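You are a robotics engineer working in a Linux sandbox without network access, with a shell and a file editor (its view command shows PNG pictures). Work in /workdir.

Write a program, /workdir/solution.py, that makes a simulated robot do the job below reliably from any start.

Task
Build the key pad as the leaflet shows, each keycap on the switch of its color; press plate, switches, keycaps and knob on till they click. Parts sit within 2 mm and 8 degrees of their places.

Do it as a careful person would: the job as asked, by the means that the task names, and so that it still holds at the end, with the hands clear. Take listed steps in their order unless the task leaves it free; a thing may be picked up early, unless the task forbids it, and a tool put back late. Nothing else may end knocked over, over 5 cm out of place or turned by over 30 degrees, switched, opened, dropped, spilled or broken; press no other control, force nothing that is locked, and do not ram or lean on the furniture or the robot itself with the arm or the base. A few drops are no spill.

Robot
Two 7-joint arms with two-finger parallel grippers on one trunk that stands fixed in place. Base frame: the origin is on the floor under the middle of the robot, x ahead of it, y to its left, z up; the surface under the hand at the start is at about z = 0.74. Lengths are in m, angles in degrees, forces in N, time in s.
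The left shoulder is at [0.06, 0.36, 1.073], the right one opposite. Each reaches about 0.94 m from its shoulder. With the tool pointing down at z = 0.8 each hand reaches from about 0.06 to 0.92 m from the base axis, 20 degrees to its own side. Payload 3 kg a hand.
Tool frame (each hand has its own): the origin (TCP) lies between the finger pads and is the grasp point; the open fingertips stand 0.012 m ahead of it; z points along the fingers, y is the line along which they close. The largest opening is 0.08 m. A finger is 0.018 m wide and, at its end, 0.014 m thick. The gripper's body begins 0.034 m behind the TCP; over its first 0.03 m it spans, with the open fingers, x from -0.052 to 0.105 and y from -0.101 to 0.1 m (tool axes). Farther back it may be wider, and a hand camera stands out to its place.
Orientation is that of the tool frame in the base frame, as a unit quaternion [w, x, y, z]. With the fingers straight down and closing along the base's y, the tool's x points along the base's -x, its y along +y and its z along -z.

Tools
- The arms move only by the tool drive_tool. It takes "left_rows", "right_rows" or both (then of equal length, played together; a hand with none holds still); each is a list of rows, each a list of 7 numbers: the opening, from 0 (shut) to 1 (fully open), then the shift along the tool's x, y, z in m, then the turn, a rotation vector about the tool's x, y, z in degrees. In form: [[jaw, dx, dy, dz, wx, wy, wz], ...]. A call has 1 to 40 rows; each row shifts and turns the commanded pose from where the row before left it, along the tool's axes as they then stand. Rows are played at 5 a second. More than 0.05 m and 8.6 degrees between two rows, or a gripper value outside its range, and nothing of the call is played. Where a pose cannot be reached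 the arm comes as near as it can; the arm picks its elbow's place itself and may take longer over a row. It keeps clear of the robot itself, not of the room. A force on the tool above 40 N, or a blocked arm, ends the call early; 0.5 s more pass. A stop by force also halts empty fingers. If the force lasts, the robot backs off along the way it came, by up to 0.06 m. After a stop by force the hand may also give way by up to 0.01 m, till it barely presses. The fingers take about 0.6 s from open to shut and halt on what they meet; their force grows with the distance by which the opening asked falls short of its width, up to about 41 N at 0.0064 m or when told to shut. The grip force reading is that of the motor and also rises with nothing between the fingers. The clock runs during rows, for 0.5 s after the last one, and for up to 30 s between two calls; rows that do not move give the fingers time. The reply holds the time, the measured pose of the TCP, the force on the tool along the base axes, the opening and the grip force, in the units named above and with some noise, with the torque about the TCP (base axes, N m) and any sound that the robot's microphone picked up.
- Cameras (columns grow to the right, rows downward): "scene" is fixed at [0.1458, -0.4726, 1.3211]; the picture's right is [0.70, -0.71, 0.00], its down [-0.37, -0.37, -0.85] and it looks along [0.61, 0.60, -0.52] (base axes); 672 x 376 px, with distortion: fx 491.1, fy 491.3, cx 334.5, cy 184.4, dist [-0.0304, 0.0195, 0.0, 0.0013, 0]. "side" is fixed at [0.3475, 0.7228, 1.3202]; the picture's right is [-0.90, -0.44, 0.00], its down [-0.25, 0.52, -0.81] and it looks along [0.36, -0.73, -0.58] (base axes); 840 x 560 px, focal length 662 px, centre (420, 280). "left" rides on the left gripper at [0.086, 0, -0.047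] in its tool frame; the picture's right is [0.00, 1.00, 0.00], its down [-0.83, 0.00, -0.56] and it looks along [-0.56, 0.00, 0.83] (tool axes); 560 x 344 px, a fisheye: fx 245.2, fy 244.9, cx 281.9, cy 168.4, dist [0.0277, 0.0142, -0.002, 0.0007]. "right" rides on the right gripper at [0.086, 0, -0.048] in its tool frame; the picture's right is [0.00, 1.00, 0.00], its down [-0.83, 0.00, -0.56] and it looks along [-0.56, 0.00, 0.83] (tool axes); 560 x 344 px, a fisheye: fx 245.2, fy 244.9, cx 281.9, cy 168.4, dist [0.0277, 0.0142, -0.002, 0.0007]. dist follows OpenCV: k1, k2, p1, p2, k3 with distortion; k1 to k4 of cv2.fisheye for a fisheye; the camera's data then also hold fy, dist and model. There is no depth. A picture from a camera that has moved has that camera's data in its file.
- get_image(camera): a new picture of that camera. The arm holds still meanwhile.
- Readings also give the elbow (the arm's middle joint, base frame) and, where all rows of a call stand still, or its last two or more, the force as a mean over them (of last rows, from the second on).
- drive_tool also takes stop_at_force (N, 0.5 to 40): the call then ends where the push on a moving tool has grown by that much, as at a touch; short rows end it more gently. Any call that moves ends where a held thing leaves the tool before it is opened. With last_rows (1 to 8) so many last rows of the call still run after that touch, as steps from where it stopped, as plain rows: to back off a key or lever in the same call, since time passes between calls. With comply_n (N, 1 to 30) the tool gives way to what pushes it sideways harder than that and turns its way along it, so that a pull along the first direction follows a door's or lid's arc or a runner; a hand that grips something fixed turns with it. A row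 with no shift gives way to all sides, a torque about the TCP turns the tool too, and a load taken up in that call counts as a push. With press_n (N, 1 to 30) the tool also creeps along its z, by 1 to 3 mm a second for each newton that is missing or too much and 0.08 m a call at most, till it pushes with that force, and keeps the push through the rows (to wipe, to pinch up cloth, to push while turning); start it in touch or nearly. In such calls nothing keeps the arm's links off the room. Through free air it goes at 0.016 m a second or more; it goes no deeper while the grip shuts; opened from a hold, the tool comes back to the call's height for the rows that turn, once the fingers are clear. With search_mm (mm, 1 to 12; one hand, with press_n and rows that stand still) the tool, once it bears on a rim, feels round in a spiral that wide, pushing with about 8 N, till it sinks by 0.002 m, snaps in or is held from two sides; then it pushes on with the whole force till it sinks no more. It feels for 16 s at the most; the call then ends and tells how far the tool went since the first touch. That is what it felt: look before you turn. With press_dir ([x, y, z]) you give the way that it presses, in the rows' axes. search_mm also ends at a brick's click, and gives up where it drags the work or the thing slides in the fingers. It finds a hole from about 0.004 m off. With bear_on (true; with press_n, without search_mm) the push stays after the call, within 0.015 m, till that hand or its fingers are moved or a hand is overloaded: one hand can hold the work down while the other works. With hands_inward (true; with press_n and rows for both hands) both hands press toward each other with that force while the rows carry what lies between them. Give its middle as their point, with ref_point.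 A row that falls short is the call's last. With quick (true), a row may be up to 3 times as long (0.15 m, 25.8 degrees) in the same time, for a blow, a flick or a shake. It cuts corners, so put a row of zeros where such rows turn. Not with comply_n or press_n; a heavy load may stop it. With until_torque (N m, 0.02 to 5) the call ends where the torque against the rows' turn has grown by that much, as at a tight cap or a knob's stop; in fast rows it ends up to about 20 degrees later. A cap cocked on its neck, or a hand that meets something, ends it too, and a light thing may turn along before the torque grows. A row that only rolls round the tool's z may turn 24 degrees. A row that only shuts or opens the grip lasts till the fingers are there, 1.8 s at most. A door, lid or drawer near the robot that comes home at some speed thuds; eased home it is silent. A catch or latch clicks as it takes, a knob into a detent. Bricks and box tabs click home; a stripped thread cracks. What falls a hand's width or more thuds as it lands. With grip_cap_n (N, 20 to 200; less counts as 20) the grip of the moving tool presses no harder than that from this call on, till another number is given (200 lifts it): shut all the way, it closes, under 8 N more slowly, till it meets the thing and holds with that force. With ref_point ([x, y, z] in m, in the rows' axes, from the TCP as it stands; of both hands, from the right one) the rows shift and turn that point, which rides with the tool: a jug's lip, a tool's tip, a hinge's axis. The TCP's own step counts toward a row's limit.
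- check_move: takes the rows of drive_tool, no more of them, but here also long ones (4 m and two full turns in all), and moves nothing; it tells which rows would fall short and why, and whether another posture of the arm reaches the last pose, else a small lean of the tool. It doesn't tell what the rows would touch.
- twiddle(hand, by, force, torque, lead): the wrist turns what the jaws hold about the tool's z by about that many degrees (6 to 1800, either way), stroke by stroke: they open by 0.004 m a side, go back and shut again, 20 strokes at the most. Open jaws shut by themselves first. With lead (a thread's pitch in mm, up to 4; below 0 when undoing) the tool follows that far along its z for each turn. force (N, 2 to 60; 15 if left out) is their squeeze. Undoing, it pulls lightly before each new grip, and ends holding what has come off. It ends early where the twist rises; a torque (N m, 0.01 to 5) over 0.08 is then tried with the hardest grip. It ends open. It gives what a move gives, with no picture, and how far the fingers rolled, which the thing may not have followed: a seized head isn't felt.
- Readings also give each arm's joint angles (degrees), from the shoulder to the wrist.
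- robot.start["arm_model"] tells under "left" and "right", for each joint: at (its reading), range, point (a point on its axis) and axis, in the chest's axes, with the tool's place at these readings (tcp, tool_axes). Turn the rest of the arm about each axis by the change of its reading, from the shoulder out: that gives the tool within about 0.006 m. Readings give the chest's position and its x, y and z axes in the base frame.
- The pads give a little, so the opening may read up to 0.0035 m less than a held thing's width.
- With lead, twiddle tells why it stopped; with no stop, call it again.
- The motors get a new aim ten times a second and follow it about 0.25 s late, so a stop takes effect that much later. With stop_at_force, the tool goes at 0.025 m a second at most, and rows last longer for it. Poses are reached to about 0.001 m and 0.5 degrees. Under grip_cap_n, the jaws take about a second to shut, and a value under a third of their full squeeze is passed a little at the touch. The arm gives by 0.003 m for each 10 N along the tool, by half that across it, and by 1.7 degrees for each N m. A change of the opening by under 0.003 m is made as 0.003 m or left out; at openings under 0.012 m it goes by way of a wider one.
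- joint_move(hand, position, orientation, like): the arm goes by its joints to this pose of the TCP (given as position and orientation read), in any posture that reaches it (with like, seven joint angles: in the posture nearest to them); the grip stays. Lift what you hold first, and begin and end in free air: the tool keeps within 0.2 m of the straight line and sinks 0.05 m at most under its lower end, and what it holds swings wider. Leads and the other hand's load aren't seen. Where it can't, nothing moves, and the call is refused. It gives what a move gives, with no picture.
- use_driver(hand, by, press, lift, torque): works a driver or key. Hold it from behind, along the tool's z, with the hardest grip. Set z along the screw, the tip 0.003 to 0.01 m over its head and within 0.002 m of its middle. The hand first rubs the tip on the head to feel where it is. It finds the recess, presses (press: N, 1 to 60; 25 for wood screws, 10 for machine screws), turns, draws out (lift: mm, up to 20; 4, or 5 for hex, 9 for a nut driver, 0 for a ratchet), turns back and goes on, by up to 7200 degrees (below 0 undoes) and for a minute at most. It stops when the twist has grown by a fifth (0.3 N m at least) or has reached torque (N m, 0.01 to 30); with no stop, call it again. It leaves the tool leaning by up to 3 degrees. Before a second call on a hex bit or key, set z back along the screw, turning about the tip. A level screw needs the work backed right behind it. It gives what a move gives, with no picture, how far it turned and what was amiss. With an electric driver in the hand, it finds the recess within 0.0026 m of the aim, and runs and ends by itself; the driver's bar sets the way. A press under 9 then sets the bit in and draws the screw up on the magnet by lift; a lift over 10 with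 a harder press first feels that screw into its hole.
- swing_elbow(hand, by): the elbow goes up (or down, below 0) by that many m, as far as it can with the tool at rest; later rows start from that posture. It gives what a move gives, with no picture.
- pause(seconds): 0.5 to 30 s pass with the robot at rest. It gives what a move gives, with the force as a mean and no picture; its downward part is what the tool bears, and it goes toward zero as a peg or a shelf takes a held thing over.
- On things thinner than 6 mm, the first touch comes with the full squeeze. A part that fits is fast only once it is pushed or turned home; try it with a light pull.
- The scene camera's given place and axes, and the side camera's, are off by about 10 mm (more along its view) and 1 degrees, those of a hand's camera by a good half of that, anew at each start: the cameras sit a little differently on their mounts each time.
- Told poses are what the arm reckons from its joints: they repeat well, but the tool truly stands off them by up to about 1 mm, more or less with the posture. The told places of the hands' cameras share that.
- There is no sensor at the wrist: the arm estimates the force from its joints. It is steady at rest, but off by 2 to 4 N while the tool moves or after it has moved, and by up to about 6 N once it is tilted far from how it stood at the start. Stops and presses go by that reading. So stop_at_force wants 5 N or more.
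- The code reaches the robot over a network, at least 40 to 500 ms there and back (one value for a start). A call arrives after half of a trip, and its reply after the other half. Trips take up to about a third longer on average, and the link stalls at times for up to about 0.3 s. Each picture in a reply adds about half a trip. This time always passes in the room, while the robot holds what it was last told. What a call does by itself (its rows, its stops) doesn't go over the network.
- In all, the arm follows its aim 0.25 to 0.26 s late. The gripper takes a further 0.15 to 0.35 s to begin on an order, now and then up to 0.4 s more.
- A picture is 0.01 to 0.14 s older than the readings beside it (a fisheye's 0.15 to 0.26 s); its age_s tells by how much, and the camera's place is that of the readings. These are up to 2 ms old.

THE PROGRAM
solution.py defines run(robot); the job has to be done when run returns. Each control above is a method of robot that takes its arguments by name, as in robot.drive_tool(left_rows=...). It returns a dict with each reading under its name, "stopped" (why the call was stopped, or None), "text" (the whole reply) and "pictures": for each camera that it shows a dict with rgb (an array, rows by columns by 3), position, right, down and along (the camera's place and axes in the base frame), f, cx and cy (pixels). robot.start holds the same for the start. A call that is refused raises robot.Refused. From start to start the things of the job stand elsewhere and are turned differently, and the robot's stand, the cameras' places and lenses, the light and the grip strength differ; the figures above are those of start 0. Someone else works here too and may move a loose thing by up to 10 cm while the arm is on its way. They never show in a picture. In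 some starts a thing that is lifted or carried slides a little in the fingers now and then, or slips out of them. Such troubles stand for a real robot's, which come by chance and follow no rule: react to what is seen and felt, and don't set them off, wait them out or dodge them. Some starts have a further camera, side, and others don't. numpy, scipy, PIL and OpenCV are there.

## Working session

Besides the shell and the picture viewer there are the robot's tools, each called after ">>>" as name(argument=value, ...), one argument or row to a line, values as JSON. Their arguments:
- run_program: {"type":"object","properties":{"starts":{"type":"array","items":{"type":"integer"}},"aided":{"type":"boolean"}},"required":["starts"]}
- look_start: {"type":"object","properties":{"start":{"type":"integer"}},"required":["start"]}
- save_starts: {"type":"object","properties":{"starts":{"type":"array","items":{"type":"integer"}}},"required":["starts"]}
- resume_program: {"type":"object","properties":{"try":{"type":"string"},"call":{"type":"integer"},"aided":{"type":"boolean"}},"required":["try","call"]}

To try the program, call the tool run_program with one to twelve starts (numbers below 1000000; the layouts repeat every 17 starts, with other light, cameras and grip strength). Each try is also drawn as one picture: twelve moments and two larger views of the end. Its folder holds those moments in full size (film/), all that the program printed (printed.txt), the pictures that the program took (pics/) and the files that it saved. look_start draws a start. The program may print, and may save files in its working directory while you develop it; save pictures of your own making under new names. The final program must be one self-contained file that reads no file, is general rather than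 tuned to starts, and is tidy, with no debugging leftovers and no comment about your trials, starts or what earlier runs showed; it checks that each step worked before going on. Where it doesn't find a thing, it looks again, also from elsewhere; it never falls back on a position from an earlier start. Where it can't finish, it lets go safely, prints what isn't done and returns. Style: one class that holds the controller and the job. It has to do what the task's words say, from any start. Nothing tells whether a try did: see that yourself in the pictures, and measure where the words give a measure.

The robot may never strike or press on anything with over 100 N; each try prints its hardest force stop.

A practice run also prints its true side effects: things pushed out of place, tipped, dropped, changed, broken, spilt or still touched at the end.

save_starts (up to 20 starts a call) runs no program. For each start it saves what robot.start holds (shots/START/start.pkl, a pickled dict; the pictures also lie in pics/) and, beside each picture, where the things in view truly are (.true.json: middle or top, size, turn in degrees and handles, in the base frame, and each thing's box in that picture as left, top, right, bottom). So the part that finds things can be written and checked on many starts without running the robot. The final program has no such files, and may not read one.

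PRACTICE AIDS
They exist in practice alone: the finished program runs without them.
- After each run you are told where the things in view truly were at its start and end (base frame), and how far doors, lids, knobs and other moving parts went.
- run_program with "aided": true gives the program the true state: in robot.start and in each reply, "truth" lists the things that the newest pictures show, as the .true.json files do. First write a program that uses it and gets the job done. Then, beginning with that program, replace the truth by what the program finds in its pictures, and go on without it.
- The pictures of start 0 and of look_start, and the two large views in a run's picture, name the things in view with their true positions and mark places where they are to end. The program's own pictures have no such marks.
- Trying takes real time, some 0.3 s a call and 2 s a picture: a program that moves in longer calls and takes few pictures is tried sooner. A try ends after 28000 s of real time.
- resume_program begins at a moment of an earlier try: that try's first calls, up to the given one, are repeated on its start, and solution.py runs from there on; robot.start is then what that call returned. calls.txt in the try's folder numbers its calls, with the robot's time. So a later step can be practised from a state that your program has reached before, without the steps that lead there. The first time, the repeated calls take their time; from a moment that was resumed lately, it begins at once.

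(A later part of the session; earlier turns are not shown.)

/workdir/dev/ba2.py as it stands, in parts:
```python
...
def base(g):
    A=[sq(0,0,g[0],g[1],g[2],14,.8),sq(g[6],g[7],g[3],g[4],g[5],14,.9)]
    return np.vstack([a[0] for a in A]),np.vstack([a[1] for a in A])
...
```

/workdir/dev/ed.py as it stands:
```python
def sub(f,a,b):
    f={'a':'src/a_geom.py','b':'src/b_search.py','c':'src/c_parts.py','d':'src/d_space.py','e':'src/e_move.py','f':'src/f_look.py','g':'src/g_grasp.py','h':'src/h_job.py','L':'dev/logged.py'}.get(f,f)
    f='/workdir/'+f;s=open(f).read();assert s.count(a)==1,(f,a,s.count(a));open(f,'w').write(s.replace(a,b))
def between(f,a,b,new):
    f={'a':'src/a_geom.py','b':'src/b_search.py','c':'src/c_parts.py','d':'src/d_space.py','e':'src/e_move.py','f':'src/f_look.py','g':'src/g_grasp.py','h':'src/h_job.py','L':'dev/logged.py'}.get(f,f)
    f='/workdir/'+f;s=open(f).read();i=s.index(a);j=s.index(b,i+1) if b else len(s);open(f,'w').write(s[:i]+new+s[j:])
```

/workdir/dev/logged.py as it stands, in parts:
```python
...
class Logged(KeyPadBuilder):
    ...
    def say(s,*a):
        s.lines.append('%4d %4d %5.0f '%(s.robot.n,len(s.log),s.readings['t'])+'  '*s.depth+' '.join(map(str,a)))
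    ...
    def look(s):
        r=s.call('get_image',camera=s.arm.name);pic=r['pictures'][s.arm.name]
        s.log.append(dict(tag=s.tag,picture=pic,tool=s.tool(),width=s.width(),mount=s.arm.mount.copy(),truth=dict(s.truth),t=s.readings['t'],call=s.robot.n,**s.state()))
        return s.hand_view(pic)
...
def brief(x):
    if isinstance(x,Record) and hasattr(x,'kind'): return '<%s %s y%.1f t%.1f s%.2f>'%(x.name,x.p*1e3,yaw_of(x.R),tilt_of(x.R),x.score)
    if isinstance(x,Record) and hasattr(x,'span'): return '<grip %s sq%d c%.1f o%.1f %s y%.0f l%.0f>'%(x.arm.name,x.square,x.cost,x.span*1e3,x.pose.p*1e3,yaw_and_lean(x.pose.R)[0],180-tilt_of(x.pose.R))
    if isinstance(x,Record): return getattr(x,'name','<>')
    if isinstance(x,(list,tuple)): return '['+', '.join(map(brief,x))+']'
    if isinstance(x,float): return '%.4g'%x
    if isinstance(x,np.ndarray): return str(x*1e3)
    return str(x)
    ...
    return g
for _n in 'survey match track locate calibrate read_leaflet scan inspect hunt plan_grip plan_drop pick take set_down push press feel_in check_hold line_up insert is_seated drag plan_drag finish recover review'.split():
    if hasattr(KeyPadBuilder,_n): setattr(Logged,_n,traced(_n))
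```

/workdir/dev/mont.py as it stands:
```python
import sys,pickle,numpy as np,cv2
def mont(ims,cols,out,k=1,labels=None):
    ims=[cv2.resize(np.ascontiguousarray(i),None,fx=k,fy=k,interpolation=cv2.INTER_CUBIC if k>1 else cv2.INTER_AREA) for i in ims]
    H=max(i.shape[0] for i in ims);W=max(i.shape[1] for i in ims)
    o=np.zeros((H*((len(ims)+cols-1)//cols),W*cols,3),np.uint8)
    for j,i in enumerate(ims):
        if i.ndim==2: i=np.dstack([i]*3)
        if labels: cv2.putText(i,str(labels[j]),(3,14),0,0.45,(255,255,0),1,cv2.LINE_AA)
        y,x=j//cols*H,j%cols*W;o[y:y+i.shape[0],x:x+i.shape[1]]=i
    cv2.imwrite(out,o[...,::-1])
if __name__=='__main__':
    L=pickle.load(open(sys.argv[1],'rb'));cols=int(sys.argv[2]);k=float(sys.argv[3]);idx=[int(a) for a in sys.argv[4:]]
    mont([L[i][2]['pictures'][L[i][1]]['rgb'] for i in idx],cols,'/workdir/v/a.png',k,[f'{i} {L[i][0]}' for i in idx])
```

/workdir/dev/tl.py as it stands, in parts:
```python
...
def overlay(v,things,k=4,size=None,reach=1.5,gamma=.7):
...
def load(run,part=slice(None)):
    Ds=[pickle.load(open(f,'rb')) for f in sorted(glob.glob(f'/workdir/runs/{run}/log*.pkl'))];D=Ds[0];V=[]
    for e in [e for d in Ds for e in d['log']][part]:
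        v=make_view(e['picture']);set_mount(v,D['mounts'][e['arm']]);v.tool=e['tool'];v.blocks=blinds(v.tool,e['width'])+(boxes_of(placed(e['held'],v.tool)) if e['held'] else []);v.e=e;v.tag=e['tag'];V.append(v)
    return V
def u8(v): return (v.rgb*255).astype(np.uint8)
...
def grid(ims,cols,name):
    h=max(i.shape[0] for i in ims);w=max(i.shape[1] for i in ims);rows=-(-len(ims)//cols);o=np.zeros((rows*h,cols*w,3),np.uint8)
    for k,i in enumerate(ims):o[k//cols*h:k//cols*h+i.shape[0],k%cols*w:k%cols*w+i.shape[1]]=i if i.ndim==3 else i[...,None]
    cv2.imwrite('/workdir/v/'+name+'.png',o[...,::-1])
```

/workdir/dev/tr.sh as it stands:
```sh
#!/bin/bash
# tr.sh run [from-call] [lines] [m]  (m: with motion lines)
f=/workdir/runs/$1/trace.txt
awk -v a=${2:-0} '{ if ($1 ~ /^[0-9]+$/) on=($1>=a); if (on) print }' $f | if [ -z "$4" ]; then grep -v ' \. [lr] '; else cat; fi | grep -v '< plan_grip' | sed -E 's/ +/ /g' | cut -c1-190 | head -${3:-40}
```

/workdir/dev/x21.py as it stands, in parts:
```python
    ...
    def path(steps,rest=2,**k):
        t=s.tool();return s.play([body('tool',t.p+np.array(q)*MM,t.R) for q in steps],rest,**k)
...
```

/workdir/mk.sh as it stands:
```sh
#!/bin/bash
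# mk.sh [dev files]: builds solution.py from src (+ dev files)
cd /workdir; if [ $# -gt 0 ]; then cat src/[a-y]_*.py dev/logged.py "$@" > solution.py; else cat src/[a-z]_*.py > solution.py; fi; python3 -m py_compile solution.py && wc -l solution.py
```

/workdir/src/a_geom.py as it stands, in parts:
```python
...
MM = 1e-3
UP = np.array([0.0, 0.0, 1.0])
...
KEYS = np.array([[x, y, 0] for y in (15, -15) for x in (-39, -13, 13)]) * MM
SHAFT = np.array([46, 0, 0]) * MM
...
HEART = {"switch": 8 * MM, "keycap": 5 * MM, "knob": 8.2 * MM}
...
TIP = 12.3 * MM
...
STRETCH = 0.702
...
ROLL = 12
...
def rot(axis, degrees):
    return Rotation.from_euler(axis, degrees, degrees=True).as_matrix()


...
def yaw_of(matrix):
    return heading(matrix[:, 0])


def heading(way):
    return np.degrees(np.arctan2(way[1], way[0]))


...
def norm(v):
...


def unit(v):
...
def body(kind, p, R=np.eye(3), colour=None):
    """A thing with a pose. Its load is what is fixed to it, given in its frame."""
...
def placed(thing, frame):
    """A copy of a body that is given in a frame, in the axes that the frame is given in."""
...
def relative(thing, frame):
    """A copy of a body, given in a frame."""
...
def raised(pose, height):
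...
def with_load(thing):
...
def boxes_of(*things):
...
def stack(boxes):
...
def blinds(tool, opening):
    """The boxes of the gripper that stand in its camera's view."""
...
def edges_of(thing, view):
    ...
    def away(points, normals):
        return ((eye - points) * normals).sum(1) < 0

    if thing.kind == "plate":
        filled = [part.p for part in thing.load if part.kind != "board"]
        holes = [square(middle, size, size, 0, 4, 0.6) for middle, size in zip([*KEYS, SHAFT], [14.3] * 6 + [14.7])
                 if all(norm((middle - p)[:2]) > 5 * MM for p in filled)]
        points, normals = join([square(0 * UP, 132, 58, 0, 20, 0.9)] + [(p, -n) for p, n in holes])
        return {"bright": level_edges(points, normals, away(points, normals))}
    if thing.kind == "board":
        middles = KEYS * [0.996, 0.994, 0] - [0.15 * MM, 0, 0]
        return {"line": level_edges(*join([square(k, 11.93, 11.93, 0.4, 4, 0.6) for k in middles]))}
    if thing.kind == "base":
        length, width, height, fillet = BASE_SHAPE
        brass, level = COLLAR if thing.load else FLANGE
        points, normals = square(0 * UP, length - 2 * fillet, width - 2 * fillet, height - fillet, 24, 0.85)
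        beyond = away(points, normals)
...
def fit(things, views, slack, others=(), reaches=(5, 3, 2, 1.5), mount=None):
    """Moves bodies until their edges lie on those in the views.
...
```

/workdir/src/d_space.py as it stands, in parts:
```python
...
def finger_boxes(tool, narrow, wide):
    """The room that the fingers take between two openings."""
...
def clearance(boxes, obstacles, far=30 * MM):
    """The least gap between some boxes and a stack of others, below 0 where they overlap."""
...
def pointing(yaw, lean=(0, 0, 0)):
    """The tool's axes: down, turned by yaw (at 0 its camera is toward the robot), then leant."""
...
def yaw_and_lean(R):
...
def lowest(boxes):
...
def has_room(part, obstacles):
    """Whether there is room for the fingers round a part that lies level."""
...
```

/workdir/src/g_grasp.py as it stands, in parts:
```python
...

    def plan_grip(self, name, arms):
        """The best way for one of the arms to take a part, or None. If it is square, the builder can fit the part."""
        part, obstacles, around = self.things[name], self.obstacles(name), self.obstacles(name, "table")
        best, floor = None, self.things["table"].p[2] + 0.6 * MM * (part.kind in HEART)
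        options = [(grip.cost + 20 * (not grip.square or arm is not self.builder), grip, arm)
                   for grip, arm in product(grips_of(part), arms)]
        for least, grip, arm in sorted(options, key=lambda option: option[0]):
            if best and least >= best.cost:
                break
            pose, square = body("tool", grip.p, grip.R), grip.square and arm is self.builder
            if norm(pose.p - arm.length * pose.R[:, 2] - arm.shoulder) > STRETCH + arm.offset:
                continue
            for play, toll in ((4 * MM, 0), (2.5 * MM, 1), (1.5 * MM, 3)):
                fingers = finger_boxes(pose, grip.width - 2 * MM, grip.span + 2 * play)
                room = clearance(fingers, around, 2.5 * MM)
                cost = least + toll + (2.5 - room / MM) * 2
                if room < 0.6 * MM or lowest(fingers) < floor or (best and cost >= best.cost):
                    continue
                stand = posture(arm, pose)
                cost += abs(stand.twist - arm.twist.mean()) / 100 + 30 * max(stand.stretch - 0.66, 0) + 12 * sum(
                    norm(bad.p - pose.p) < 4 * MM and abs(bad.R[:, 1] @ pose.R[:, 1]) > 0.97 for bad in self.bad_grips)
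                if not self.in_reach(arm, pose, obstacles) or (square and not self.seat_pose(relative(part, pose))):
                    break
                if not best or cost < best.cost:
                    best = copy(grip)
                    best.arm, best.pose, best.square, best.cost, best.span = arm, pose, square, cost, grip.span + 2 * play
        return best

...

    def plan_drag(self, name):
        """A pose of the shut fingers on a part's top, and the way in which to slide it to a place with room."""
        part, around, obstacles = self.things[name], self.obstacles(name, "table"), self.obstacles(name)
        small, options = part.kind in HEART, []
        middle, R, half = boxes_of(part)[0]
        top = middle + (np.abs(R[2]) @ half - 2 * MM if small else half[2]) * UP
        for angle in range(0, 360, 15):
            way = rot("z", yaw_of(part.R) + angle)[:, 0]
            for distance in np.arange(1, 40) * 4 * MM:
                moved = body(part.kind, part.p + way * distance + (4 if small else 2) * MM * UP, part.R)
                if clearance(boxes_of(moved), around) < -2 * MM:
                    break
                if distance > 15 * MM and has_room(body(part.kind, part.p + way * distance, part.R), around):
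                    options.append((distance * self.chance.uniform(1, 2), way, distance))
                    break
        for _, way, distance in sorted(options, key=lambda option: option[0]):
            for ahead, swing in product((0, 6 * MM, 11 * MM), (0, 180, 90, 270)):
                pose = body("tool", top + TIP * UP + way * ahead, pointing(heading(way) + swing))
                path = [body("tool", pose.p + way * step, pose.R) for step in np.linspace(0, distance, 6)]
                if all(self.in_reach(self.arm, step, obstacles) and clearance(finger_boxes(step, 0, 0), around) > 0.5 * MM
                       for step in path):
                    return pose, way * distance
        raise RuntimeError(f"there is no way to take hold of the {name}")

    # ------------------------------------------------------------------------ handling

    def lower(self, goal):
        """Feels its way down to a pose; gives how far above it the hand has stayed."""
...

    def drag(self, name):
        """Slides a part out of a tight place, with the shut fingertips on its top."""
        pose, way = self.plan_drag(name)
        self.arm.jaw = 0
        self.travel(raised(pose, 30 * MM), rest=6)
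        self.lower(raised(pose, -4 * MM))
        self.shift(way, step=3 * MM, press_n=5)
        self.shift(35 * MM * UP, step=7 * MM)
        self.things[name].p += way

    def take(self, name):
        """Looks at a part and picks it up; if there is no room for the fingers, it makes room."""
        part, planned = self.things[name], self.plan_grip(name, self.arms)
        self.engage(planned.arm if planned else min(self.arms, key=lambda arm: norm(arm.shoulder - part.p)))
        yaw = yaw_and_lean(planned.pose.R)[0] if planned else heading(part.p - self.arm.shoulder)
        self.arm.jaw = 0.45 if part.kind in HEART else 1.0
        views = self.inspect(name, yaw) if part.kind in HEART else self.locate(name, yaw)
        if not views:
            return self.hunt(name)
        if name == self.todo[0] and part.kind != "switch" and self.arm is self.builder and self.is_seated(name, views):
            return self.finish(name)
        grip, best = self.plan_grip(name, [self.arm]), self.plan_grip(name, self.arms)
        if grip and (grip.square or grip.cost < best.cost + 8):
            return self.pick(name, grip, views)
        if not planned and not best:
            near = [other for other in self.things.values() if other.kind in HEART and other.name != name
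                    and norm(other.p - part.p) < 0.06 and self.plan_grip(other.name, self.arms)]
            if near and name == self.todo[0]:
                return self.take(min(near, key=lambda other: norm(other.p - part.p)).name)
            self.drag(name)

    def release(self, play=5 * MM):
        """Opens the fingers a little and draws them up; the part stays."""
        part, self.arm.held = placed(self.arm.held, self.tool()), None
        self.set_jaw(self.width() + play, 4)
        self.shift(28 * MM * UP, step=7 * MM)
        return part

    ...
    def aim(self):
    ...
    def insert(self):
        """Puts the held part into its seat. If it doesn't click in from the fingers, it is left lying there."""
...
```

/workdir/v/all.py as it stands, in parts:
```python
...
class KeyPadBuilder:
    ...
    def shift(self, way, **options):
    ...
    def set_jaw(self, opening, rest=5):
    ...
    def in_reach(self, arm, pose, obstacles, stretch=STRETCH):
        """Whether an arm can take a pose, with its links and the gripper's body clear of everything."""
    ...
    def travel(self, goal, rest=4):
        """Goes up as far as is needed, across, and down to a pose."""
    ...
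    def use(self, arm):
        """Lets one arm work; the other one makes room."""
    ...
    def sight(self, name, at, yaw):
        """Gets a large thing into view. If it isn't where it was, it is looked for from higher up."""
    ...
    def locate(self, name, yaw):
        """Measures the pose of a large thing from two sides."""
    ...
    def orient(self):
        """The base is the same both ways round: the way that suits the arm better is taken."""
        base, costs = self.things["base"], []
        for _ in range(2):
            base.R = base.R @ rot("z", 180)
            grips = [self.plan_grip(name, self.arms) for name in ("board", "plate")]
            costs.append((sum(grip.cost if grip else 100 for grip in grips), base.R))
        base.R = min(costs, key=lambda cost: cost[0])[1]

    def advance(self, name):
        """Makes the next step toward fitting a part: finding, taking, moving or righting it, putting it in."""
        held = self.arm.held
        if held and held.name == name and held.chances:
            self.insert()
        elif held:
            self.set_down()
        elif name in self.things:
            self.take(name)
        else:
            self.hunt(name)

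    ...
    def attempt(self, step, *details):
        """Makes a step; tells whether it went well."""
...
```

>>> run_program(
  starts=[0,4,9],
  aided=true,
)

```text
start 0: the program ran to its end; ended at 88 s after 46 calls; force stops 0; side effects: pad board is still touched; picture: runs/029_start0/film.png
truly, at the start (base frame, m): pad base middle [0.651, 0.102, 0.754], turned -152.0 degrees; pad circuit board middle [0.735, 0.304, 0.768], turned -105.0 degrees; switch plate middle [0.643, 0.328, 0.757], turned -105.0 degrees; red switch middle [0.648, -0.072, 0.752], turned 47.0 degrees; yellow switch middle [0.737, -0.028, 0.752], turned -27.0 degrees; blue switch middle [0.882, -0.189, 0.748], turned 142.0 degrees; green switch middle [0.65, -0.033, 0.752], turned -176.0 degrees; orange switch middle [0.684, -0.037, 0.752], turned -94.0 degrees; purple switch middle [0.574, -0.118, 0.748], turned -18.0 degrees; red keycap middle [0.76, -0.09, 0.749], turned 170.0 degrees; yellow keycap middle [0.762, -0.125, 0.749], turned -90.0 degrees; blue keycap middle [0.736, -0.167, 0.749], turned 76.0 degrees; green keycap middle [0.662, -0.123, 0.749], turned -113.0 degrees; orange keycap middle [0.647, -0.166, 0.749], turned 104.0 degrees; purple keycap middle [0.722, -0.124, 0.749], turned -35.0 degrees; volume knob middle [0.616, -0.126, 0.752], turned -19.0 degrees
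truly, at the end (base frame, m): pad base middle [0.651, 0.102, 0.754], turned -152.0 degrees; pad circuit board middle [0.618, 0.162, 0.776], turned -153.0 degrees; switch plate middle [0.643, 0.328, 0.757], turned -105.0 degrees; red switch middle [0.648, -0.072, 0.752], turned 47.0 degrees; yellow switch middle [0.737, -0.028, 0.752], turned -27.0 degrees; blue switch middle [0.882, -0.189, 0.748], turned 142.0 degrees; green switch middle [0.65, -0.033, 0.752], turned -176.0 degrees; orange switch middle [0.684, -0.037, 0.752], turned -94.0 degrees; purple switch middle [0.574, -0.118, 0.748], turned -18.0 degrees; red keycap middle [0.76, -0.09, 0.749], turned 170.0 degrees; yellow keycap middle [0.762, -0.125, 0.749], turned -90.0 degrees; blue keycap middle [0.736, -0.167, 0.749], turned 76.0 degrees; green keycap middle [0.662, -0.123, 0.749], turned -113.0 degrees; orange keycap middle [0.647, -0.166, 0.749], turned 104.0 degrees; purple keycap middle [0.722, -0.124, 0.749], turned -35.0 degrees; volume knob middle [0.616, -0.126, 0.752], turned -19.0 degrees
board held True after 1
Trouble: the board has slipped out of the fingers.
board held True after 1
Traceback (most recent call last):
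  File "solution.py", line 1628, in run
    s.travel(body('tool',b.p+b.R@[x*MM,side*y*MM,.06],pointing(yaw_and_lean(s.aim().R)[0]+a)));s.look()
                                                                            ~~~~~^^
  File "solution.py", line 1416, in aim
    raise RuntimeError(f"the seat of the {self.arm.held.name} is out of reach")
RuntimeError: the seat of the board is out of reach
calls 46 pictures 18 t 88.0 todo ['board']

start 4: the program ran to its end; ended at 230 s after 136 calls; force stops 0; side effects: none; picture: runs/029_start4/film.png
truly, at the start (base frame, m): pad base middle [0.637, -0.224, 0.754], turned 172.0 degrees; pad circuit board middle [0.61, -0.404, 0.768], turned 89.0 degrees; switch plate middle [0.705, -0.405, 0.757], turned 89.0 degrees; red switch middle [0.75, -0.026, 0.752], turned -5.0 degrees; yellow switch middle [0.735, 0.025, 0.752], turned 90.0 degrees; blue switch middle [0.703, -0.002, 0.752], turned 122.0 degrees; green switch middle [0.735, -0.063, 0.752], turned 90.0 degrees; orange switch middle [0.774, -0.098, 0.748], turned -127.0 degrees; purple switch middle [0.593, 0.073, 0.752], turned 162.0 degrees; red keycap middle [0.663, 0.003, 0.749], turned -123.0 degrees; yellow keycap middle [0.717, 0.071, 0.749], turned -1.0 degrees; blue keycap middle [0.645, 0.07, 0.749], turned 163.0 degrees; green keycap middle [0.678, -0.036, 0.749], turned 24.0 degrees; orange keycap middle [0.604, 0.037, 0.749], turned -150.0 degrees; purple keycap middle [0.741, -0.109, 0.745], turned -85.0 degrees; volume knob middle [0.601, -0.024, 0.752], turned -14.0 degrees
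truly, at the end (base frame, m): pad base middle [0.637, -0.224, 0.754], turned 172.0 degrees; pad circuit board middle [0.637, -0.224, 0.77], turned -7.0 degrees; switch plate middle [0.635, -0.299, 0.749], turned -2.0 degrees; red switch middle [0.75, -0.026, 0.752], turned -5.0 degrees; yellow switch middle [0.735, 0.025, 0.752], turned 90.0 degrees; blue switch middle [0.703, -0.002, 0.752], turned 122.0 degrees; green switch middle [0.735, -0.063, 0.752], turned 90.0 degrees; orange switch middle [0.774, -0.098, 0.748], turned -127.0 degrees; purple switch middle [0.593, 0.073, 0.752], turned 162.0 degrees; red keycap middle [0.663, 0.003, 0.749], turned -123.0 degrees; yellow keycap middle [0.717, 0.071, 0.749], turned -1.0 degrees; blue keycap middle [0.645, 0.07, 0.749], turned 163.0 degrees; green keycap middle [0.678, -0.036, 0.749], turned 24.0 degrees; orange keycap middle [0.604, 0.037, 0.749], turned -150.0 degrees; purple keycap middle [0.741, -0.109, 0.745], turned -85.0 degrees; volume knob middle [0.601, -0.024, 0.752], turned -14.0 degrees
board held True after 1
Trouble: the board has slipped out of the fingers.
board held True after 1
Trouble: the board has slipped out of the fingers.
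board True
plate held True after 1
Trouble: the plate has slipped out of the fingers.
Trouble: there is no way to take hold of the plate.
Trouble: there is no way to take hold of the plate.
Trouble: there is no way to take hold of the plate.
Trouble: there is no way to take hold of the plate.
Trouble: there is no way to take hold of the plate.
Trouble: there is no way to take hold of the plate.
Trouble: there is no way to take hold of the plate.
Trouble: there is no way to take hold of the plate.
plate held False after 7
calls 136 pictures 49 t 230.2 todo ['plate']

start 9: the program ran to its end; ended at 109 s after 48 calls; force stops 0; side effects: pad board is still touched; picture: runs/029_start9/film.png
truly, at the start (base frame, m): pad base middle [0.714, -0.223, 0.754], turned -90.0 degrees; pad circuit board middle [0.667, -0.479, 0.767], turned 55.0 degrees; switch plate middle [0.758, -0.416, 0.757], turned 89.0 degrees; red switch middle [0.737, -0.019, 0.752], turned 90.0 degrees; yellow switch middle [0.642, 0.055, 0.752], turned -91.0 degrees; blue switch middle [0.78, -0.017, 0.752], turned 8.0 degrees; green switch middle [0.73, 0.014, 0.752], turned 70.0 degrees; orange switch middle [0.826, 0.077, 0.749], turned 54.0 degrees; purple switch middle [0.746, 0.07, 0.752], turned 141.0 degrees; red keycap middle [0.686, -0.019, 0.749], turned 90.0 degrees; yellow keycap middle [0.768, 0.021, 0.749], turned 92.0 degrees; blue keycap middle [0.638, -0.063, 0.749], turned 90.0 degrees; green keycap middle [0.791, -0.078, 0.749], turned 23.0 degrees; orange keycap middle [0.686, 0.025, 0.749], turned 90.0 degrees; purple keycap middle [0.725, -0.08, 0.749], turned 62.0 degrees; volume knob middle [0.71, 0.063, 0.752], turned 90.0 degrees
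truly, at the end (base frame, m): pad base middle [0.714, -0.223, 0.754], turned -90.0 degrees; pad circuit board middle [0.65, -0.201, 0.782], turned -90.0 degrees; switch plate middle [0.758, -0.416, 0.757], turned 89.0 degrees; red switch middle [0.737, -0.019, 0.752], turned 90.0 degrees; yellow switch middle [0.642, 0.055, 0.752], turned -91.0 degrees; blue switch middle [0.78, -0.017, 0.752], turned 8.0 degrees; green switch middle [0.73, 0.014, 0.752], turned 70.0 degrees; orange switch middle [0.826, 0.077, 0.749], turned 54.0 degrees; purple switch middle [0.746, 0.07, 0.752], turned 141.0 degrees; red keycap middle [0.686, -0.019, 0.749], turned 90.0 degrees; yellow keycap middle [0.768, 0.021, 0.749], turned 92.0 degrees; blue keycap middle [0.638, -0.063, 0.749], turned 90.0 degrees; green keycap middle [0.791, -0.078, 0.749], turned 23.0 degrees; orange keycap middle [0.686, 0.025, 0.749], turned 90.0 degrees; purple keycap middle [0.725, -0.08, 0.749], turned 62.0 degrees; volume knob middle [0.71, 0.063, 0.752], turned 90.0 degrees
board held True after 1
Trouble: the board has slipped out of the fingers.
board held True after 1
Traceback (most recent call last):
  File "solution.py", line 1628, in run
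    s.travel(body('tool',b.p+b.R@[x*MM,side*y*MM,.06],pointing(yaw_and_lean(s.aim().R)[0]+a)));s.look()
                                                                            ~~~~~^^
  File "solution.py", line 1416, in aim
    raise RuntimeError(f"the seat of the {self.arm.held.name} is out of reach")
RuntimeError: the seat of the board is out of reach
calls 48 pictures 18 t 109.4 todo ['board']
```

```bash
cd /workdir; dev/tr.sh 029_start4 38 75 | cut -c1-150; cat > /tmp/a.py <<'E'
import sys;sys.path.insert(0,'/workdir/dev')
from tl import *
V=load('029_start4');print(len(V))
H=[v for v in V if v.e['held'] and v.e['held'].kind=='plate'];print(len(H))
v=H[-1];v.blocks=blinds(v.tool,v.e['width']);p=placed(v.e['held'],v.tool)
fit([p],[v],(1.5,1.5,1.5,4,4,2),(),(8,5,3,2,1.5));print(p.score,relative(p,v.tool).p*1e3,v.e['held'].p*1e3)
grid([overlay(v,p,2),cv2.resize(u8(V[-1]),None,fx=1.4,fy=1.4)],2,'a')
E
python3 /tmp/a.py
```

```text
 38 16 74 < match board <board [ 633.58 -278.52 750.46] y-7.6 t18.3 s1.00> (0.7s)
 40 17 76 < track board True <board [ 633.38 -278.3 749.92] y-7.5 t19.0 s1.00> (0.0s)
 40 17 76 < locate <board [ 633.38 -278.3 749.92] y-7.5 t19.0 s1.00> (0.8s)
 40 17 76 < is_seated board False (0.0s)
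 40 17 76 > pick [board, <grip right sq0 c20.3 o22.0 [ 678.37 -288.94 763.45] y-8 l19>, [<>, <>]]
 47 18 90 < pick None <board [45.41 -0. 15.18] y180.0 t179.8 s0.00> (0.1s)
 50 19 96 > recover []
 50 19 96 DROPPED 20 78 5
 50 19 96 > take [board]
 50 19 96 > locate [board, 87.48]
 52 20 100 < match board <board [ 605.87 -299.07 749.16] y2.8 t14.2 s1.00> (0.5s)
 54 21 102 < track board True <board [ 605.82 -298.91 749.03] y2.8 t14.2 s1.00> (0.0s)
 54 21 102 < locate <board [ 605.82 -298.91 749.03] y2.8 t14.2 s1.00> (0.6s)
 54 21 102 < is_seated board False (0.0s)
 54 21 102 > pick [board, <grip right sq0 c20.2 o22.0 [ 651.77 -293.15 762.26] y93 l14>, [<>, <>]]
 61 22 114 < pick None <board [-0.66 46. 13.85] y-90.0 t179.8 s0.00> (0.1s)
 61 22 114 > set_down []
 61 22 114 < plan_drop <tool [ 813.57 -209.37 755.67] y-27.1 t180.0 s0.00> (0.3s)
 65 22 125 > take [board]
 65 22 125 > locate [board, 63.18]
 67 23 129 < match board <board [ 792.78 -251.11 741.56] y63.1 t0.5 s1.00> (0.5s)
 69 24 132 < track board True <board [ 792.71 -250.89 741.16] y63.1 t0.4 s1.00> (0.0s)
 69 24 132 < locate <board [ 792.71 -250.89 741.16] y63.1 t0.4 s1.00> (0.6s)
 69 24 132 < is_seated board False (0.0s)
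 69 24 132 > pick [board, <grip right sq1 c3.1 o66.0 [ 792.65 -250.86 753.16] y63 l0>, [<>, <>]]
 77 25 145 < pick None <board [-0.12 0. 11.91] y-180.0 t179.9 s0.00> (0.1s)
 77 25 145 > insert []
 77 25 145 > line_up []
 79 26 150 < match base <base [ 638.2 -224.19 739.1 ] y-7.7 t0.5 s0.85> (0.1s)
 81 27 153 < check_hold [<board [-1.06 -0.41 11.71] y-179.7 t179.7 s0.00>, 1] <board [-1.06 -0.41 11.71] y-179.7 t179.7 s0.00> true [ 0.09 -0.4 11.1 ]
 81 27 153 < track base True <base [ 638.1 -224.27 739.16] y-7.7 t0.5 s0.77> (0.0s)
 81 27 153 < line_up <tool [ 637.13 -223.49 770.86] y172.6 t179.6 s0.00> (0.3s)
 81 27 153 > feel_in [<tool [ 637.13 -223.49 770.86] y172.6 t179.6 s0.00>, <>, False]
 87 27 164 > take [board]
 87 27 164 > locate [board, -7.705]
 89 28 165 < match board <board [ 638.09 -224.47 759.07] y-7.5 t0.4 s1.00> (0.5s)
 91 29 168 < track board True <board [ 638.14 -224.34 758.81] y-7.6 t0.4 s1.00> (0.0s)
 91 29 168 < locate <board [ 638.14 -224.34 758.81] y-7.6 t0.4 s1.00> (0.6s)
 91 29 168 < is_seated board True (0.0s)
 91 29 168 > finish [board]
 91 29 168 > take [plate]
 91 29 168 > locate [plate, 89.16]
 93 30 172 < match plate <plate [ 706. -405.8 758.57] y89.2 t0.1 s1.00> (0.3s)
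 95 31 174 < track plate True <plate [ 706.08 -405.86 758.74] y89.1 t0.2 s1.00> (0.0s)
 95 31 174 < locate <plate [ 706.08 -405.86 758.74] y89.1 t0.2 s1.00> (0.4s)
 95 31 174 < is_seated plate False (0.0s)
 95 31 174 > pick [plate, <grip right sq1 c0.5 o66.0 [ 706.06 -405.85 765.04] y89 l0>, [<>, <>]]
 101 32 185 < pick None <plate [-0.61 0. 5.44] y180.0 t179.8 s0.00> (0.1s)
 104 33 191 > recover []
 104 33 191 DROPPED 0 76 0
 104 33 191 > take [plate]
 104 33 191 > locate [plate, 6.025]
 106 34 193 < match plate <plate [ 635.72 -299.51 750.31] y-1.9 t15.5 s1.00> (0.3s)
 108 35 196 < track plate True <plate [ 635.54 -299.54 750.4 ] y-1.9 t15.5 s1.00> (0.0s)
 108 35 196 < locate <plate [ 635.54 -299.54 750.4 ] y-1.9 t15.5 s1.00> (0.4s)
 108 35 196 < is_seated plate False (0.0s)
 108 35 196 > drag [plate]
 108 35 196 ! plan_drag RuntimeError('there is no way to take hold of the plate')
 108 35 196 ! drag RuntimeError('there is no way to take hold of the plate')
 108 35 196 ! take RuntimeError('there is no way to take hold of the plate')
 108 35 196 > recover []
 108 35 196 > take [plate]
 108 35 196 > locate [plate, 5.977]
 110 36 198 < match plate <plate [ 635.74 -299.45 750.37] y-1.9 t15.4 s1.00> (0.3s)
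 112 37 200 < track plate True <plate [ 635.61 -299.62 750.75] y-1.9 t15.6 s1.00> (0.0s)
 112 37 200 < locate <plate [ 635.61 -299.62 750.75] y-1.9 t15.6 s1.00> (0.4s)
 112 37 200 < is_seated plate False (0.0s)
 112 37 200 > drag [plate]
 112 37 200 ! plan_drag RuntimeError('there is no way to take hold of the plate')
 112 37 200 ! drag RuntimeError('there is no way to take hold of the plate')
 112 37 200 ! take RuntimeError('there is no way to take hold of the plate')
 112 37 200 > recover []
 112 37 200 > take [plate]
 112 37 200 > locate [plate, 5.969]
 114 38 203 < match plate <plate [ 635.68 -299.66 750.81] y-1.9 t15.6 s1.00> (0.3s)
49
1
0.8035714285714286 [-2.407 -0.501  5.941] [-0.612  0.     5.445]
```

View /workdir/v/a.png

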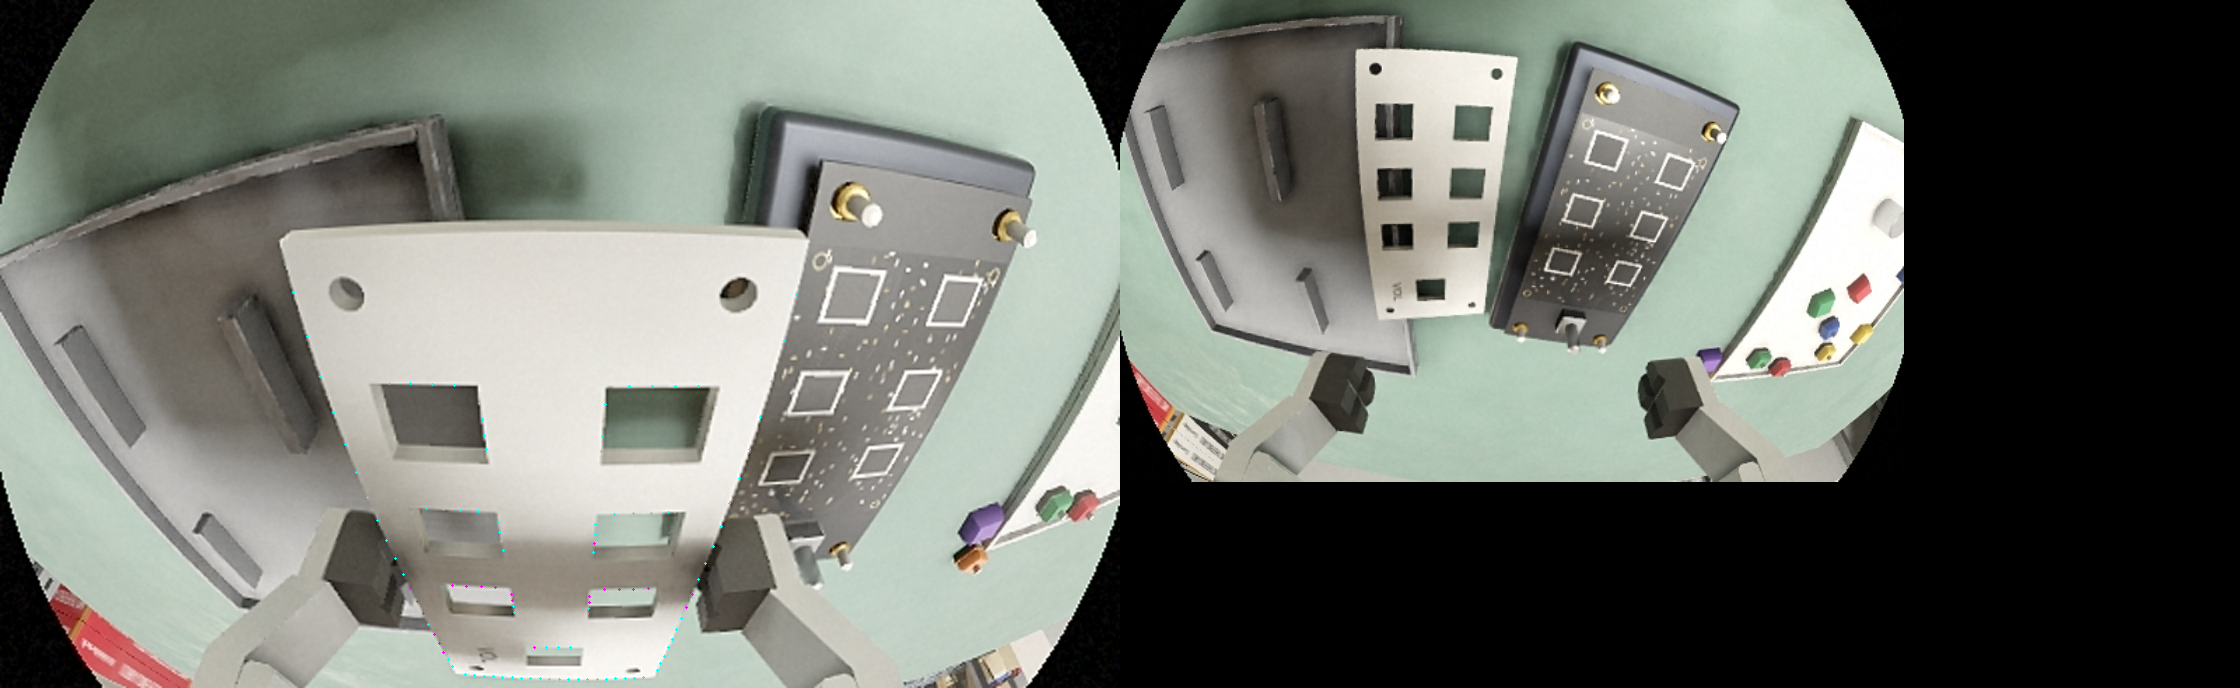

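```bash
cd /workdir; cat > /tmp/e.py <<'E'
import sys;sys.path.insert(0,'/workdir/dev')
from ed import *
sub('a','return {"bright": level_edges','return {"any": level_edges')
between('g','    def plan_drag(','    # ------------------------------------------------------------------------ handling','''    def plan_drag(self, name, suits):
        """A pose of the shut fingers on a thing's top and the way in which to slide it to a place that suits, or None."""
        thing, around, obstacles = self.things[name], self.obstacles(name, "table"), self.obstacles(name)
        small, options = thing.kind in HEART, []
        middle, R, half = boxes_of(with_load(thing)[-1])[0]
        top = middle + (np.abs(R[2]) @ half - 2 * MM if small else half[2]) * UP
        least = min(clearance(boxes_of(raised(thing, 3 * MM)), around), 0) - 2 * MM
        for angle in range(0, 360, 15):
            way = (rot("z", yaw_of(R)) if small else R) @ rot("z", angle)[:, 0]
            way[2] = max(way[2], 0)
            for distance in np.arange(1, 40) * 4 * MM:
                moved = body(thing.kind, thing.p + way * distance, R)
                if clearance(boxes_of(raised(moved, 3 * MM)), around) < least:
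                    break
                if distance > 15 * MM and suits(moved):
                    options.append((distance * self.chance.uniform(1, 2), unit(way * [1, 1, 0]), distance))
                    break
        outward = np.cross(unit((top - self.arm.shoulder) * [1, 1, 0]), UP)
        for lean, (_, way, distance) in product((0, 20, 35), sorted(options, key=lambda option: option[0])):
            for ahead, swing in product((0, 6 * MM, 11 * MM), (0, 180, 90, 270)):
                pose = body("tool", top + way * ahead, pointing(heading(way) + swing, np.radians(lean) * outward))
                pose.p -= TIP * pose.R[:, 2]
                pose.p[2] += top[2] - lowest(finger_boxes(pose, 0, 0))
                path = [body("tool", pose.p + way * step, pose.R) for step in np.linspace(0, distance, 6)]
                if all(self.in_reach(self.arm, step, obstacles) and clearance(finger_boxes(step, 0, 0), around) > -small * MM - 6 * MM * (not small)
                       for step in path):
                    return pose, way * distance
        return None

''')
sub('g','''clearance(finger_boxes(step, 0, 0), around) > -small * MM - 6 * MM * (not small)
                       for step in path):''','''clearance(finger_boxes(step, 0, 0), around) > 0.5 * MM
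                       for step in path):''')
sub('g','''                path = [body("tool", pose.p + way * step, pose.R) for step in np.linspace(0, distance, 6)]''','''                path = [body("tool", pose.p + way * step, pose.R) for step in np.linspace(0, distance, 6)]''')
sub('g','''unit(way * [1, 1, 0]), distance))''','''way, distance))''')
sub('g','return pose, way * distance','return pose, way * distance * [1, 1, 0]')
between('g','    def drag(','    def take(','''    def drag(self, name, suits):
        """Slides a thing to a place that suits, with the shut fingertips on its top; tells whether there is one."""
        plan = self.plan_drag(name, suits)
        if plan:
            pose, way = plan
            self.arm.jaw = 0
            self.travel(raised(pose, 30 * MM), rest=6)
            self.lower(raised(pose, -4 * MM))
            self.shift(way, step=3 * MM, press_n=5, press_dir=(-UP @ pose.R).tolist())
            self.shift(35 * MM * UP, step=7 * MM)
            self.things[name].p += way
        return bool(plan)

    def move_base(self, away_from=None):
        """Slides the base to a place where the builder can work on it, well away from a part that lies against it."""
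        self.use(self.builder)
        yaw, around = heading(self.things["base"].p - self.arm.shoulder), self.obstacles("base", "table")
        if away_from or self.sight("base", (10, 0, 120), yaw) and not self.can_work_on(self.things["base"]):
            if not self.drag("base", lambda base: self.can_work_on(base, STRETCH - 0.01) and (
                    clearance(boxes_of(base), stack(boxes_of(away_from)), 0.1) > 50 * MM if away_from
                    else clearance(boxes_of(base), around) > 10 * MM)):
                raise RuntimeError("there is no better place for the base")
            self.locate("base", yaw)

    def make_room(self, name):
        """Frees a part that the fingers can't get at: by taking a neighbour away, or by sliding it or the base."""
        part, around = self.things[name], self.obstacles(name, "table")
        near = [other for other in self.things.values() if other.kind in HEART and other.name != name
                and norm(other.p - part.p) < 0.06 and self.plan_grip(other.name, self.arms)]
        if near and name == self.todo[0]:
            self.take(min(near, key=lambda other: norm(other.p - part.p)).name)
        elif not self.drag(name, lambda moved: has_room(moved, around)):
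            if self.pad != "base":
                raise RuntimeError(f"there is no way to take hold of the {name}")
            self.move_base(part)

''')
between('g','''            near = [other for other in self.things.values() if other.kind in HEART and other.name != name
                    and''','    def release(','''            self.make_room(name)

''')
sub('g','    def plan_grip(','''    def can_work_on(self, pad, stretch=STRETCH):
        """Whether the builder can get at all the seats of the pad."""
        obstacles = self.obstacles(self.pad)
        return all(any(self.in_reach(self.builder, placed(body("tool", seat + 45 * MM * UP, R), pad), obstacles, stretch)
                       for R in (rot("x", ROLL * (seat[1] < 0)) @ pointing(swing) for swing in (0, 180)))
                   for seat in [*KEYS, SHAFT])

    def plan_grip(''')
sub('h','''for grip in grips), base.R))''','''for grip in grips) + 60 * (not self.can_work_on(base)), base.R))''')
sub('h','''        elif name in self.things:
''','''        elif self.pad == "base" and not self.can_work_on(self.things["base"], STRETCH + 0.006):
            self.move_base()
        elif name in self.things:
''')
sub('L',"drag plan_drag","drag plan_drag move_base make_room")
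sub('L',"    if isinstance(x,float)","    if callable(x): return 'f'\n    if isinstance(x,float)")
E
python3 /tmp/e.py; cat > /tmp/s.py <<'E'
def script(s):
    for k in range(8):
        if s.arm.held: break
        s.attempt(s.advance,'plate')
    print('held',bool(s.arm.held),k)
    for x,y,a in ((0,52,0),):
        b=s.things['base'];side=np.sign((s.things[s.arm.name+' tray'].p-b.p)@b.R[:,1])
        s.travel(body('tool',b.p+b.R@[x*MM,side*y*MM,.06],pointing(yaw_and_lean(s.aim().R)[0]+a)));s.look()
        s.set_jaw(.08);s.attempt(s.note_loss);s.say('DROPPED',x,y,a)
    for k in range(12):
        if 'plate' in s.todo: s.attempt(s.advance,'plate')
E
python3 dev/mkres.py 029_start4 c108 /tmp/s.py
```

```text
1681 solution.py
call 108 t 195.7 locate
```

>>> resume_program(
  try="029_start4",
  call=108,
  aided=true,
)

```text
start 4: the program ran to its end; ended at 344 s after 83 calls; force stops 0; side effects: none; picture: runs/030_start4/film.png
truly, at the start (base frame, m): pad base middle [0.637, -0.224, 0.754], turned 172.0 degrees; pad circuit board middle [0.61, -0.404, 0.768], turned 89.0 degrees; switch plate middle [0.705, -0.405, 0.757], turned 89.0 degrees; red switch middle [0.75, -0.026, 0.752], turned -5.0 degrees; yellow switch middle [0.735, 0.025, 0.752], turned 90.0 degrees; blue switch middle [0.703, -0.002, 0.752], turned 122.0 degrees; green switch middle [0.735, -0.063, 0.752], turned 90.0 degrees; orange switch middle [0.774, -0.098, 0.748], turned -127.0 degrees; purple switch middle [0.593, 0.073, 0.752], turned 162.0 degrees; red keycap middle [0.663, 0.003, 0.749], turned -123.0 degrees; yellow keycap middle [0.717, 0.071, 0.749], turned -1.0 degrees; blue keycap middle [0.645, 0.07, 0.749], turned 163.0 degrees; green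 keycap middle [0.678, -0.036, 0.749], turned 24.0 degrees; orange keycap middle [0.604, 0.037, 0.749], turned -150.0 degrees; purple keycap middle [0.741, -0.109, 0.745], turned -85.0 degrees; volume knob middle [0.601, -0.024, 0.752], turned -14.0 degrees
truly, at the end (base frame, m): pad base middle [0.636, -0.166, 0.754], turned 155.0 degrees; pad circuit board middle [0.637, -0.166, 0.77], turned -25.0 degrees; switch plate middle [0.608, -0.339, 0.753], turned -4.0 degrees; red switch middle [0.75, -0.026, 0.752], turned -5.0 degrees; yellow switch middle [0.735, 0.025, 0.752], turned 90.0 degrees; blue switch middle [0.703, -0.002, 0.752], turned 122.0 degrees; green switch middle [0.735, -0.063, 0.752], turned 90.0 degrees; orange switch middle [0.774, -0.098, 0.748], turned -127.0 degrees; purple switch middle [0.593, 0.073, 0.752], turned 162.0 degrees; red keycap middle [0.663, 0.003, 0.749], turned -123.0 degrees; yellow keycap middle [0.717, 0.071, 0.749], turned -1.0 degrees; blue keycap middle [0.645, 0.07, 0.749], turned 163.0 degrees; green keycap middle [0.678, -0.036, 0.749], turned 24.0 degrees; orange keycap middle [0.604, 0.037, 0.749], turned -150.0 degrees; purple keycap middle [0.741, -0.109, 0.745], turned -85.0 degrees; volume knob middle [0.601, -0.024, 0.752], turned -14.0 degrees
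Trouble: a finger has met something beside the plate.
Trouble: a finger has met something beside the plate.
Trouble: a finger has met something beside the plate.
Trouble: a finger has met something beside the plate.
Trouble: a finger has met something beside the plate.
held False 7
Traceback (most recent call last):
  File "solution.py", line 1448, in aim
    pose = self.seat_pose(self.arm.held)
  File "solution.py", line 1191, in seat_pose
    seat, obstacles, poses = self.seat_of(held), self.obstacles(held.name), []
                             ~~~~~~~~~~~~^^^^^^
  File "solution.py", line 1177, in seat_of
    height = FITS[part.kind].seat - (FITS["plate"].seat if self.pad == "plate" else 0)
                  ^^^^^^^^^
AttributeError: 'NoneType' object has no attribute 'kind'
calls 83 todo ['plate', 'red switch']
```

```bash
cd /workdir; dev/tr.sh 030_start4 0 200 m | grep -v 'match\|track\|is_seated\|> locate\|> take\|> recover' | cut -c1-150 | head -64; cat > /tmp/a.py <<'E'
import sys;sys.path.insert(0,'/workdir/dev')
from tl import *
V=load('030_start4');print(len(V))
grid([u8(v) for v in [V[3],V[5],V[7],V[9],V[-2],V[-1]]],3,'a')
E
python3 /tmp/a.py
```

```text
 3 2 198 . r 4 [ 649.2 -333.2 835.7] F [0.5 0. 0.4] w79.6 
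 5 3 201 . r 3 [ 642.4 -263.8 834.7] F [ 0.5 -0.3 -0.3] w79.6 
 6 4 201 < locate <plate [ 635.64 -299.45 750.38] y-1.9 t15.5 s1.00> (0.4s)
 6 4 201 > make_room [plate]
 6 4 201 > drag [plate, f]
 6 4 201 < plan_drag plate [<tool [ 635.63 -299.85 762.74] y-107.5 t180.0 s0.00>, [-11.62 -36.87 0. ]] (0.0s)
 7 4 205 . r 10 [ 635.2 -299.4 792.9] F [ 0. -0.4 -0.2] w0.0 
 8 4 209 . r 18 [ 636.1 -298.7 766.3] F [1.1 1. 0.8] w0.0 stopped in row 17 (right hand): the force on the tool change
 9 4 210 . r 5 [ 635.9 -299.6 766.6] F [0.9 1.4 1.2] w0.0 stopped in row 3 (right hand): the force on the tool changed
 10 4 214 . r 13 [ 624.3 -336.6 766. ] F [0.7 2.5 3.4] w0.0 
 11 4 216 . r 6 [ 623.4 -336.1 799.3] F [ 0.1 0.4 -0.7] w0.0 
 11 4 216 < drag True (0.1s)
 12 4 219 . r 11 [ 635.8 -371.5 835.8] F [-0.8 0.5 -1.2] w80.0 
 14 5 222 . r 4 [ 634.1 -299.2 836.9] F [-0.4 -0.1 0.1] w80.0 
 15 6 222 < locate <plate [ 625.84 -334.5 751.53] y-0.9 t10.0 s1.00> (0.4s)
 15 6 222 > make_room [plate]
 15 6 222 > drag [plate, f]
 15 6 222 < plan_drag plate [<tool [ 625.85 -334.23 763.86] y-75.7 t180.0 s0.00>, [-33.17 129.9 0. ]] (0.1s)
 16 6 227 . r 15 [ 625.6 -334.6 793.7] F [-0.6 1. -0.6] w0.0 
 17 6 231 . r 18 [ 625.8 -334.5 766.6] F [-0.6 0.3 1.5] w0.0 stopped in row 17 (right hand): the force on the tool change
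 18 6 232 . r 4 [ 625.8 -334.4 766.5] F [-0.3 0.7 1.9] w0.0 stopped in row 3 (right hand): the force on the tool changed
 20 6 243 . r 45 [ 592.5 -206.3 752.9] F [-1.9 -8.7 6. ] w0.0 
 21 6 245 . r 6 [ 592.5 -203.2 786. ] F [-0.4 -0.1 -0.9] w0.0 
 21 6 245 < drag True (0.1s)
 22 6 249 . r 13 [ 611.9 -236.2 836.6] F [-0.3 0.5 -1.6] w80.0 
 24 7 252 . r 4 [ 635.4 -317.3 834.6] F [ 0.1 0.7 -0.8] w80.0 
 26 8 254 . r 4 [ 615.7 -250. 833.3] F [0.3 0.3 0.1] w80.0 
 27 9 254 < locate <plate [ 615.71 -286.53 748.98] y-7.5 t10.9 s1.00> (0.5s)
 27 9 254 > make_room [plate]
 27 9 254 > drag [plate, f]
 27 9 254 < plan_drag plate [<tool [ 615.71 -286.81 761.31] y82.2 t180.0 s0.00>, [ -7.48 -54.5 0. ]] (0.1s)
 28 9 259 . r 17 [ 615.4 -287.2 791.7] F [0. 0.8 0.2] w0.0 
 29 9 263 . r 18 [ 615.9 -286.3 764.5] F [ 0. -0.8 1.5] w0.0 stopped in row 17 (right hand): the force on the tool change
 30 9 265 . r 4 [ 615.9 -286.6 764.6] F [-1.6 0.2 2.1] w0.0 stopped in row 3 (right hand): the force on the tool changed
 31 9 270 . r 19 [ 609. -340.5 767.8] F [-1.1 3.1 5. ] w0.0 
 32 9 272 . r 6 [ 608. -341.4 799.9] F [-0.8 0. -0.2] w0.0 
 32 9 272 < drag True (0.1s)
 33 9 276 . r 15 [ 619.6 -375.7 833.3] F [-0.1 0.3 0.3] w79.6 
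 35 10 279 . r 4 [ 616.9 -304. 840.1] F [-0.5 -0.6 0. ] w79.6 
 36 11 279 < locate <plate [ 608.85 -339.69 754.56] y-4.3 t0.1 s1.00> (0.4s)
 36 11 279 > pick [plate, <grip right sq1 c0.9 o66.0 [ 608.84 -339.68 760.86] y-4 l0>, [<>, <>]]
 37 11 281 . r 3 [ 608.9 -339.9 792.5] F [-0.4 0.3 -0.3] w65.6 
 39 12 283 . r 5 [ 608.9 -339.9 773.1] F [-0.6 0.4 0.7] w65.6 
 40 12 284 . r 7 [ 608.7 -340. 768.8] F [-1.4 -1. 1.1] w65.6 stopped in row 6 (right hand): the force on the tool changed
 41 12 286 . r 5 [ 608.6 -340.1 768.8] F [-0.4 -0.4 0.7] w65.6 stopped in row 3 (right hand): the force on the tool changed
 41 12 286 ! pick RuntimeError('a finger has met something beside the plate')
 41 12 286 ! take RuntimeError('a finger has met something beside the plate')
 42 12 288 . r 5 [ 608.9 -340. 793.4] F [-0.3 0.6 -0.5] w65.6 
 43 12 290 . r 3 [ 616.1 -374.9 839.4] F [ 0.2 -0.4 0.3] w79.6 
 45 13 292 . r 3 [ 622. -306. 839.3] F [-0.1 0.2 0.5] w79.6 
 46 14 292 < locate <plate [ 608.87 -339.68 754.52] y-4.3 t0.2 s1.00> (0.4s)
 46 14 292 > pick [plate, <grip right sq1 c1.3 o66.0 [ 596.91 -338.76 760.82] y-4 l0>, [<>, <>]]
 47 14 294 . r 3 [ 596.6 -338.4 792.8] F [-0.6 0.2 0.5] w65.6 
 49 15 296 . r 5 [ 596.9 -338.6 772.6] F [0.2 0.6 0.8] w65.6 
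 50 15 298 . r 7 [ 596.9 -338.5 768.6] F [0. 0. 0.3] w65.6 stopped in row 6 (right hand): the force on the tool changed
 51 15 299 . r 5 [ 596.8 -338.4 768.5] F [-0.7 0.7 0.3] w65.6 stopped in row 4 (right hand): the force on the tool changed
 51 15 299 ! pick RuntimeError('a finger has met something beside the plate')
 51 15 299 ! take RuntimeError('a finger has met something beside the plate')
 52 15 301 . r 5 [ 596.5 -339.1 793.5] F [-0.6 0.1 -1. ] w65.6 
 53 15 303 . r 3 [ 616.6 -375.1 839.7] F [-0.6 0.2 -0.8] w79.6 
 55 16 305 . r 3 [ 621.3 -305.6 839.7] F [-0. -0.2 -0.3] w79.6 
 56 17 305 < locate <plate [ 608.96 -339.71 754.33] y-4.3 t0.2 s1.00> (0.3s)
 56 17 305 > pick [plate, <grip right sq1 c3.2 o66.0 [ 584.01 -337.82 760.56] y-4 l0>, [<>, <>]]
 57 17 307 . r 3 [ 583.5 -337.6 792.4] F [-0.3 0.1 0.5] w65.6 
24
```

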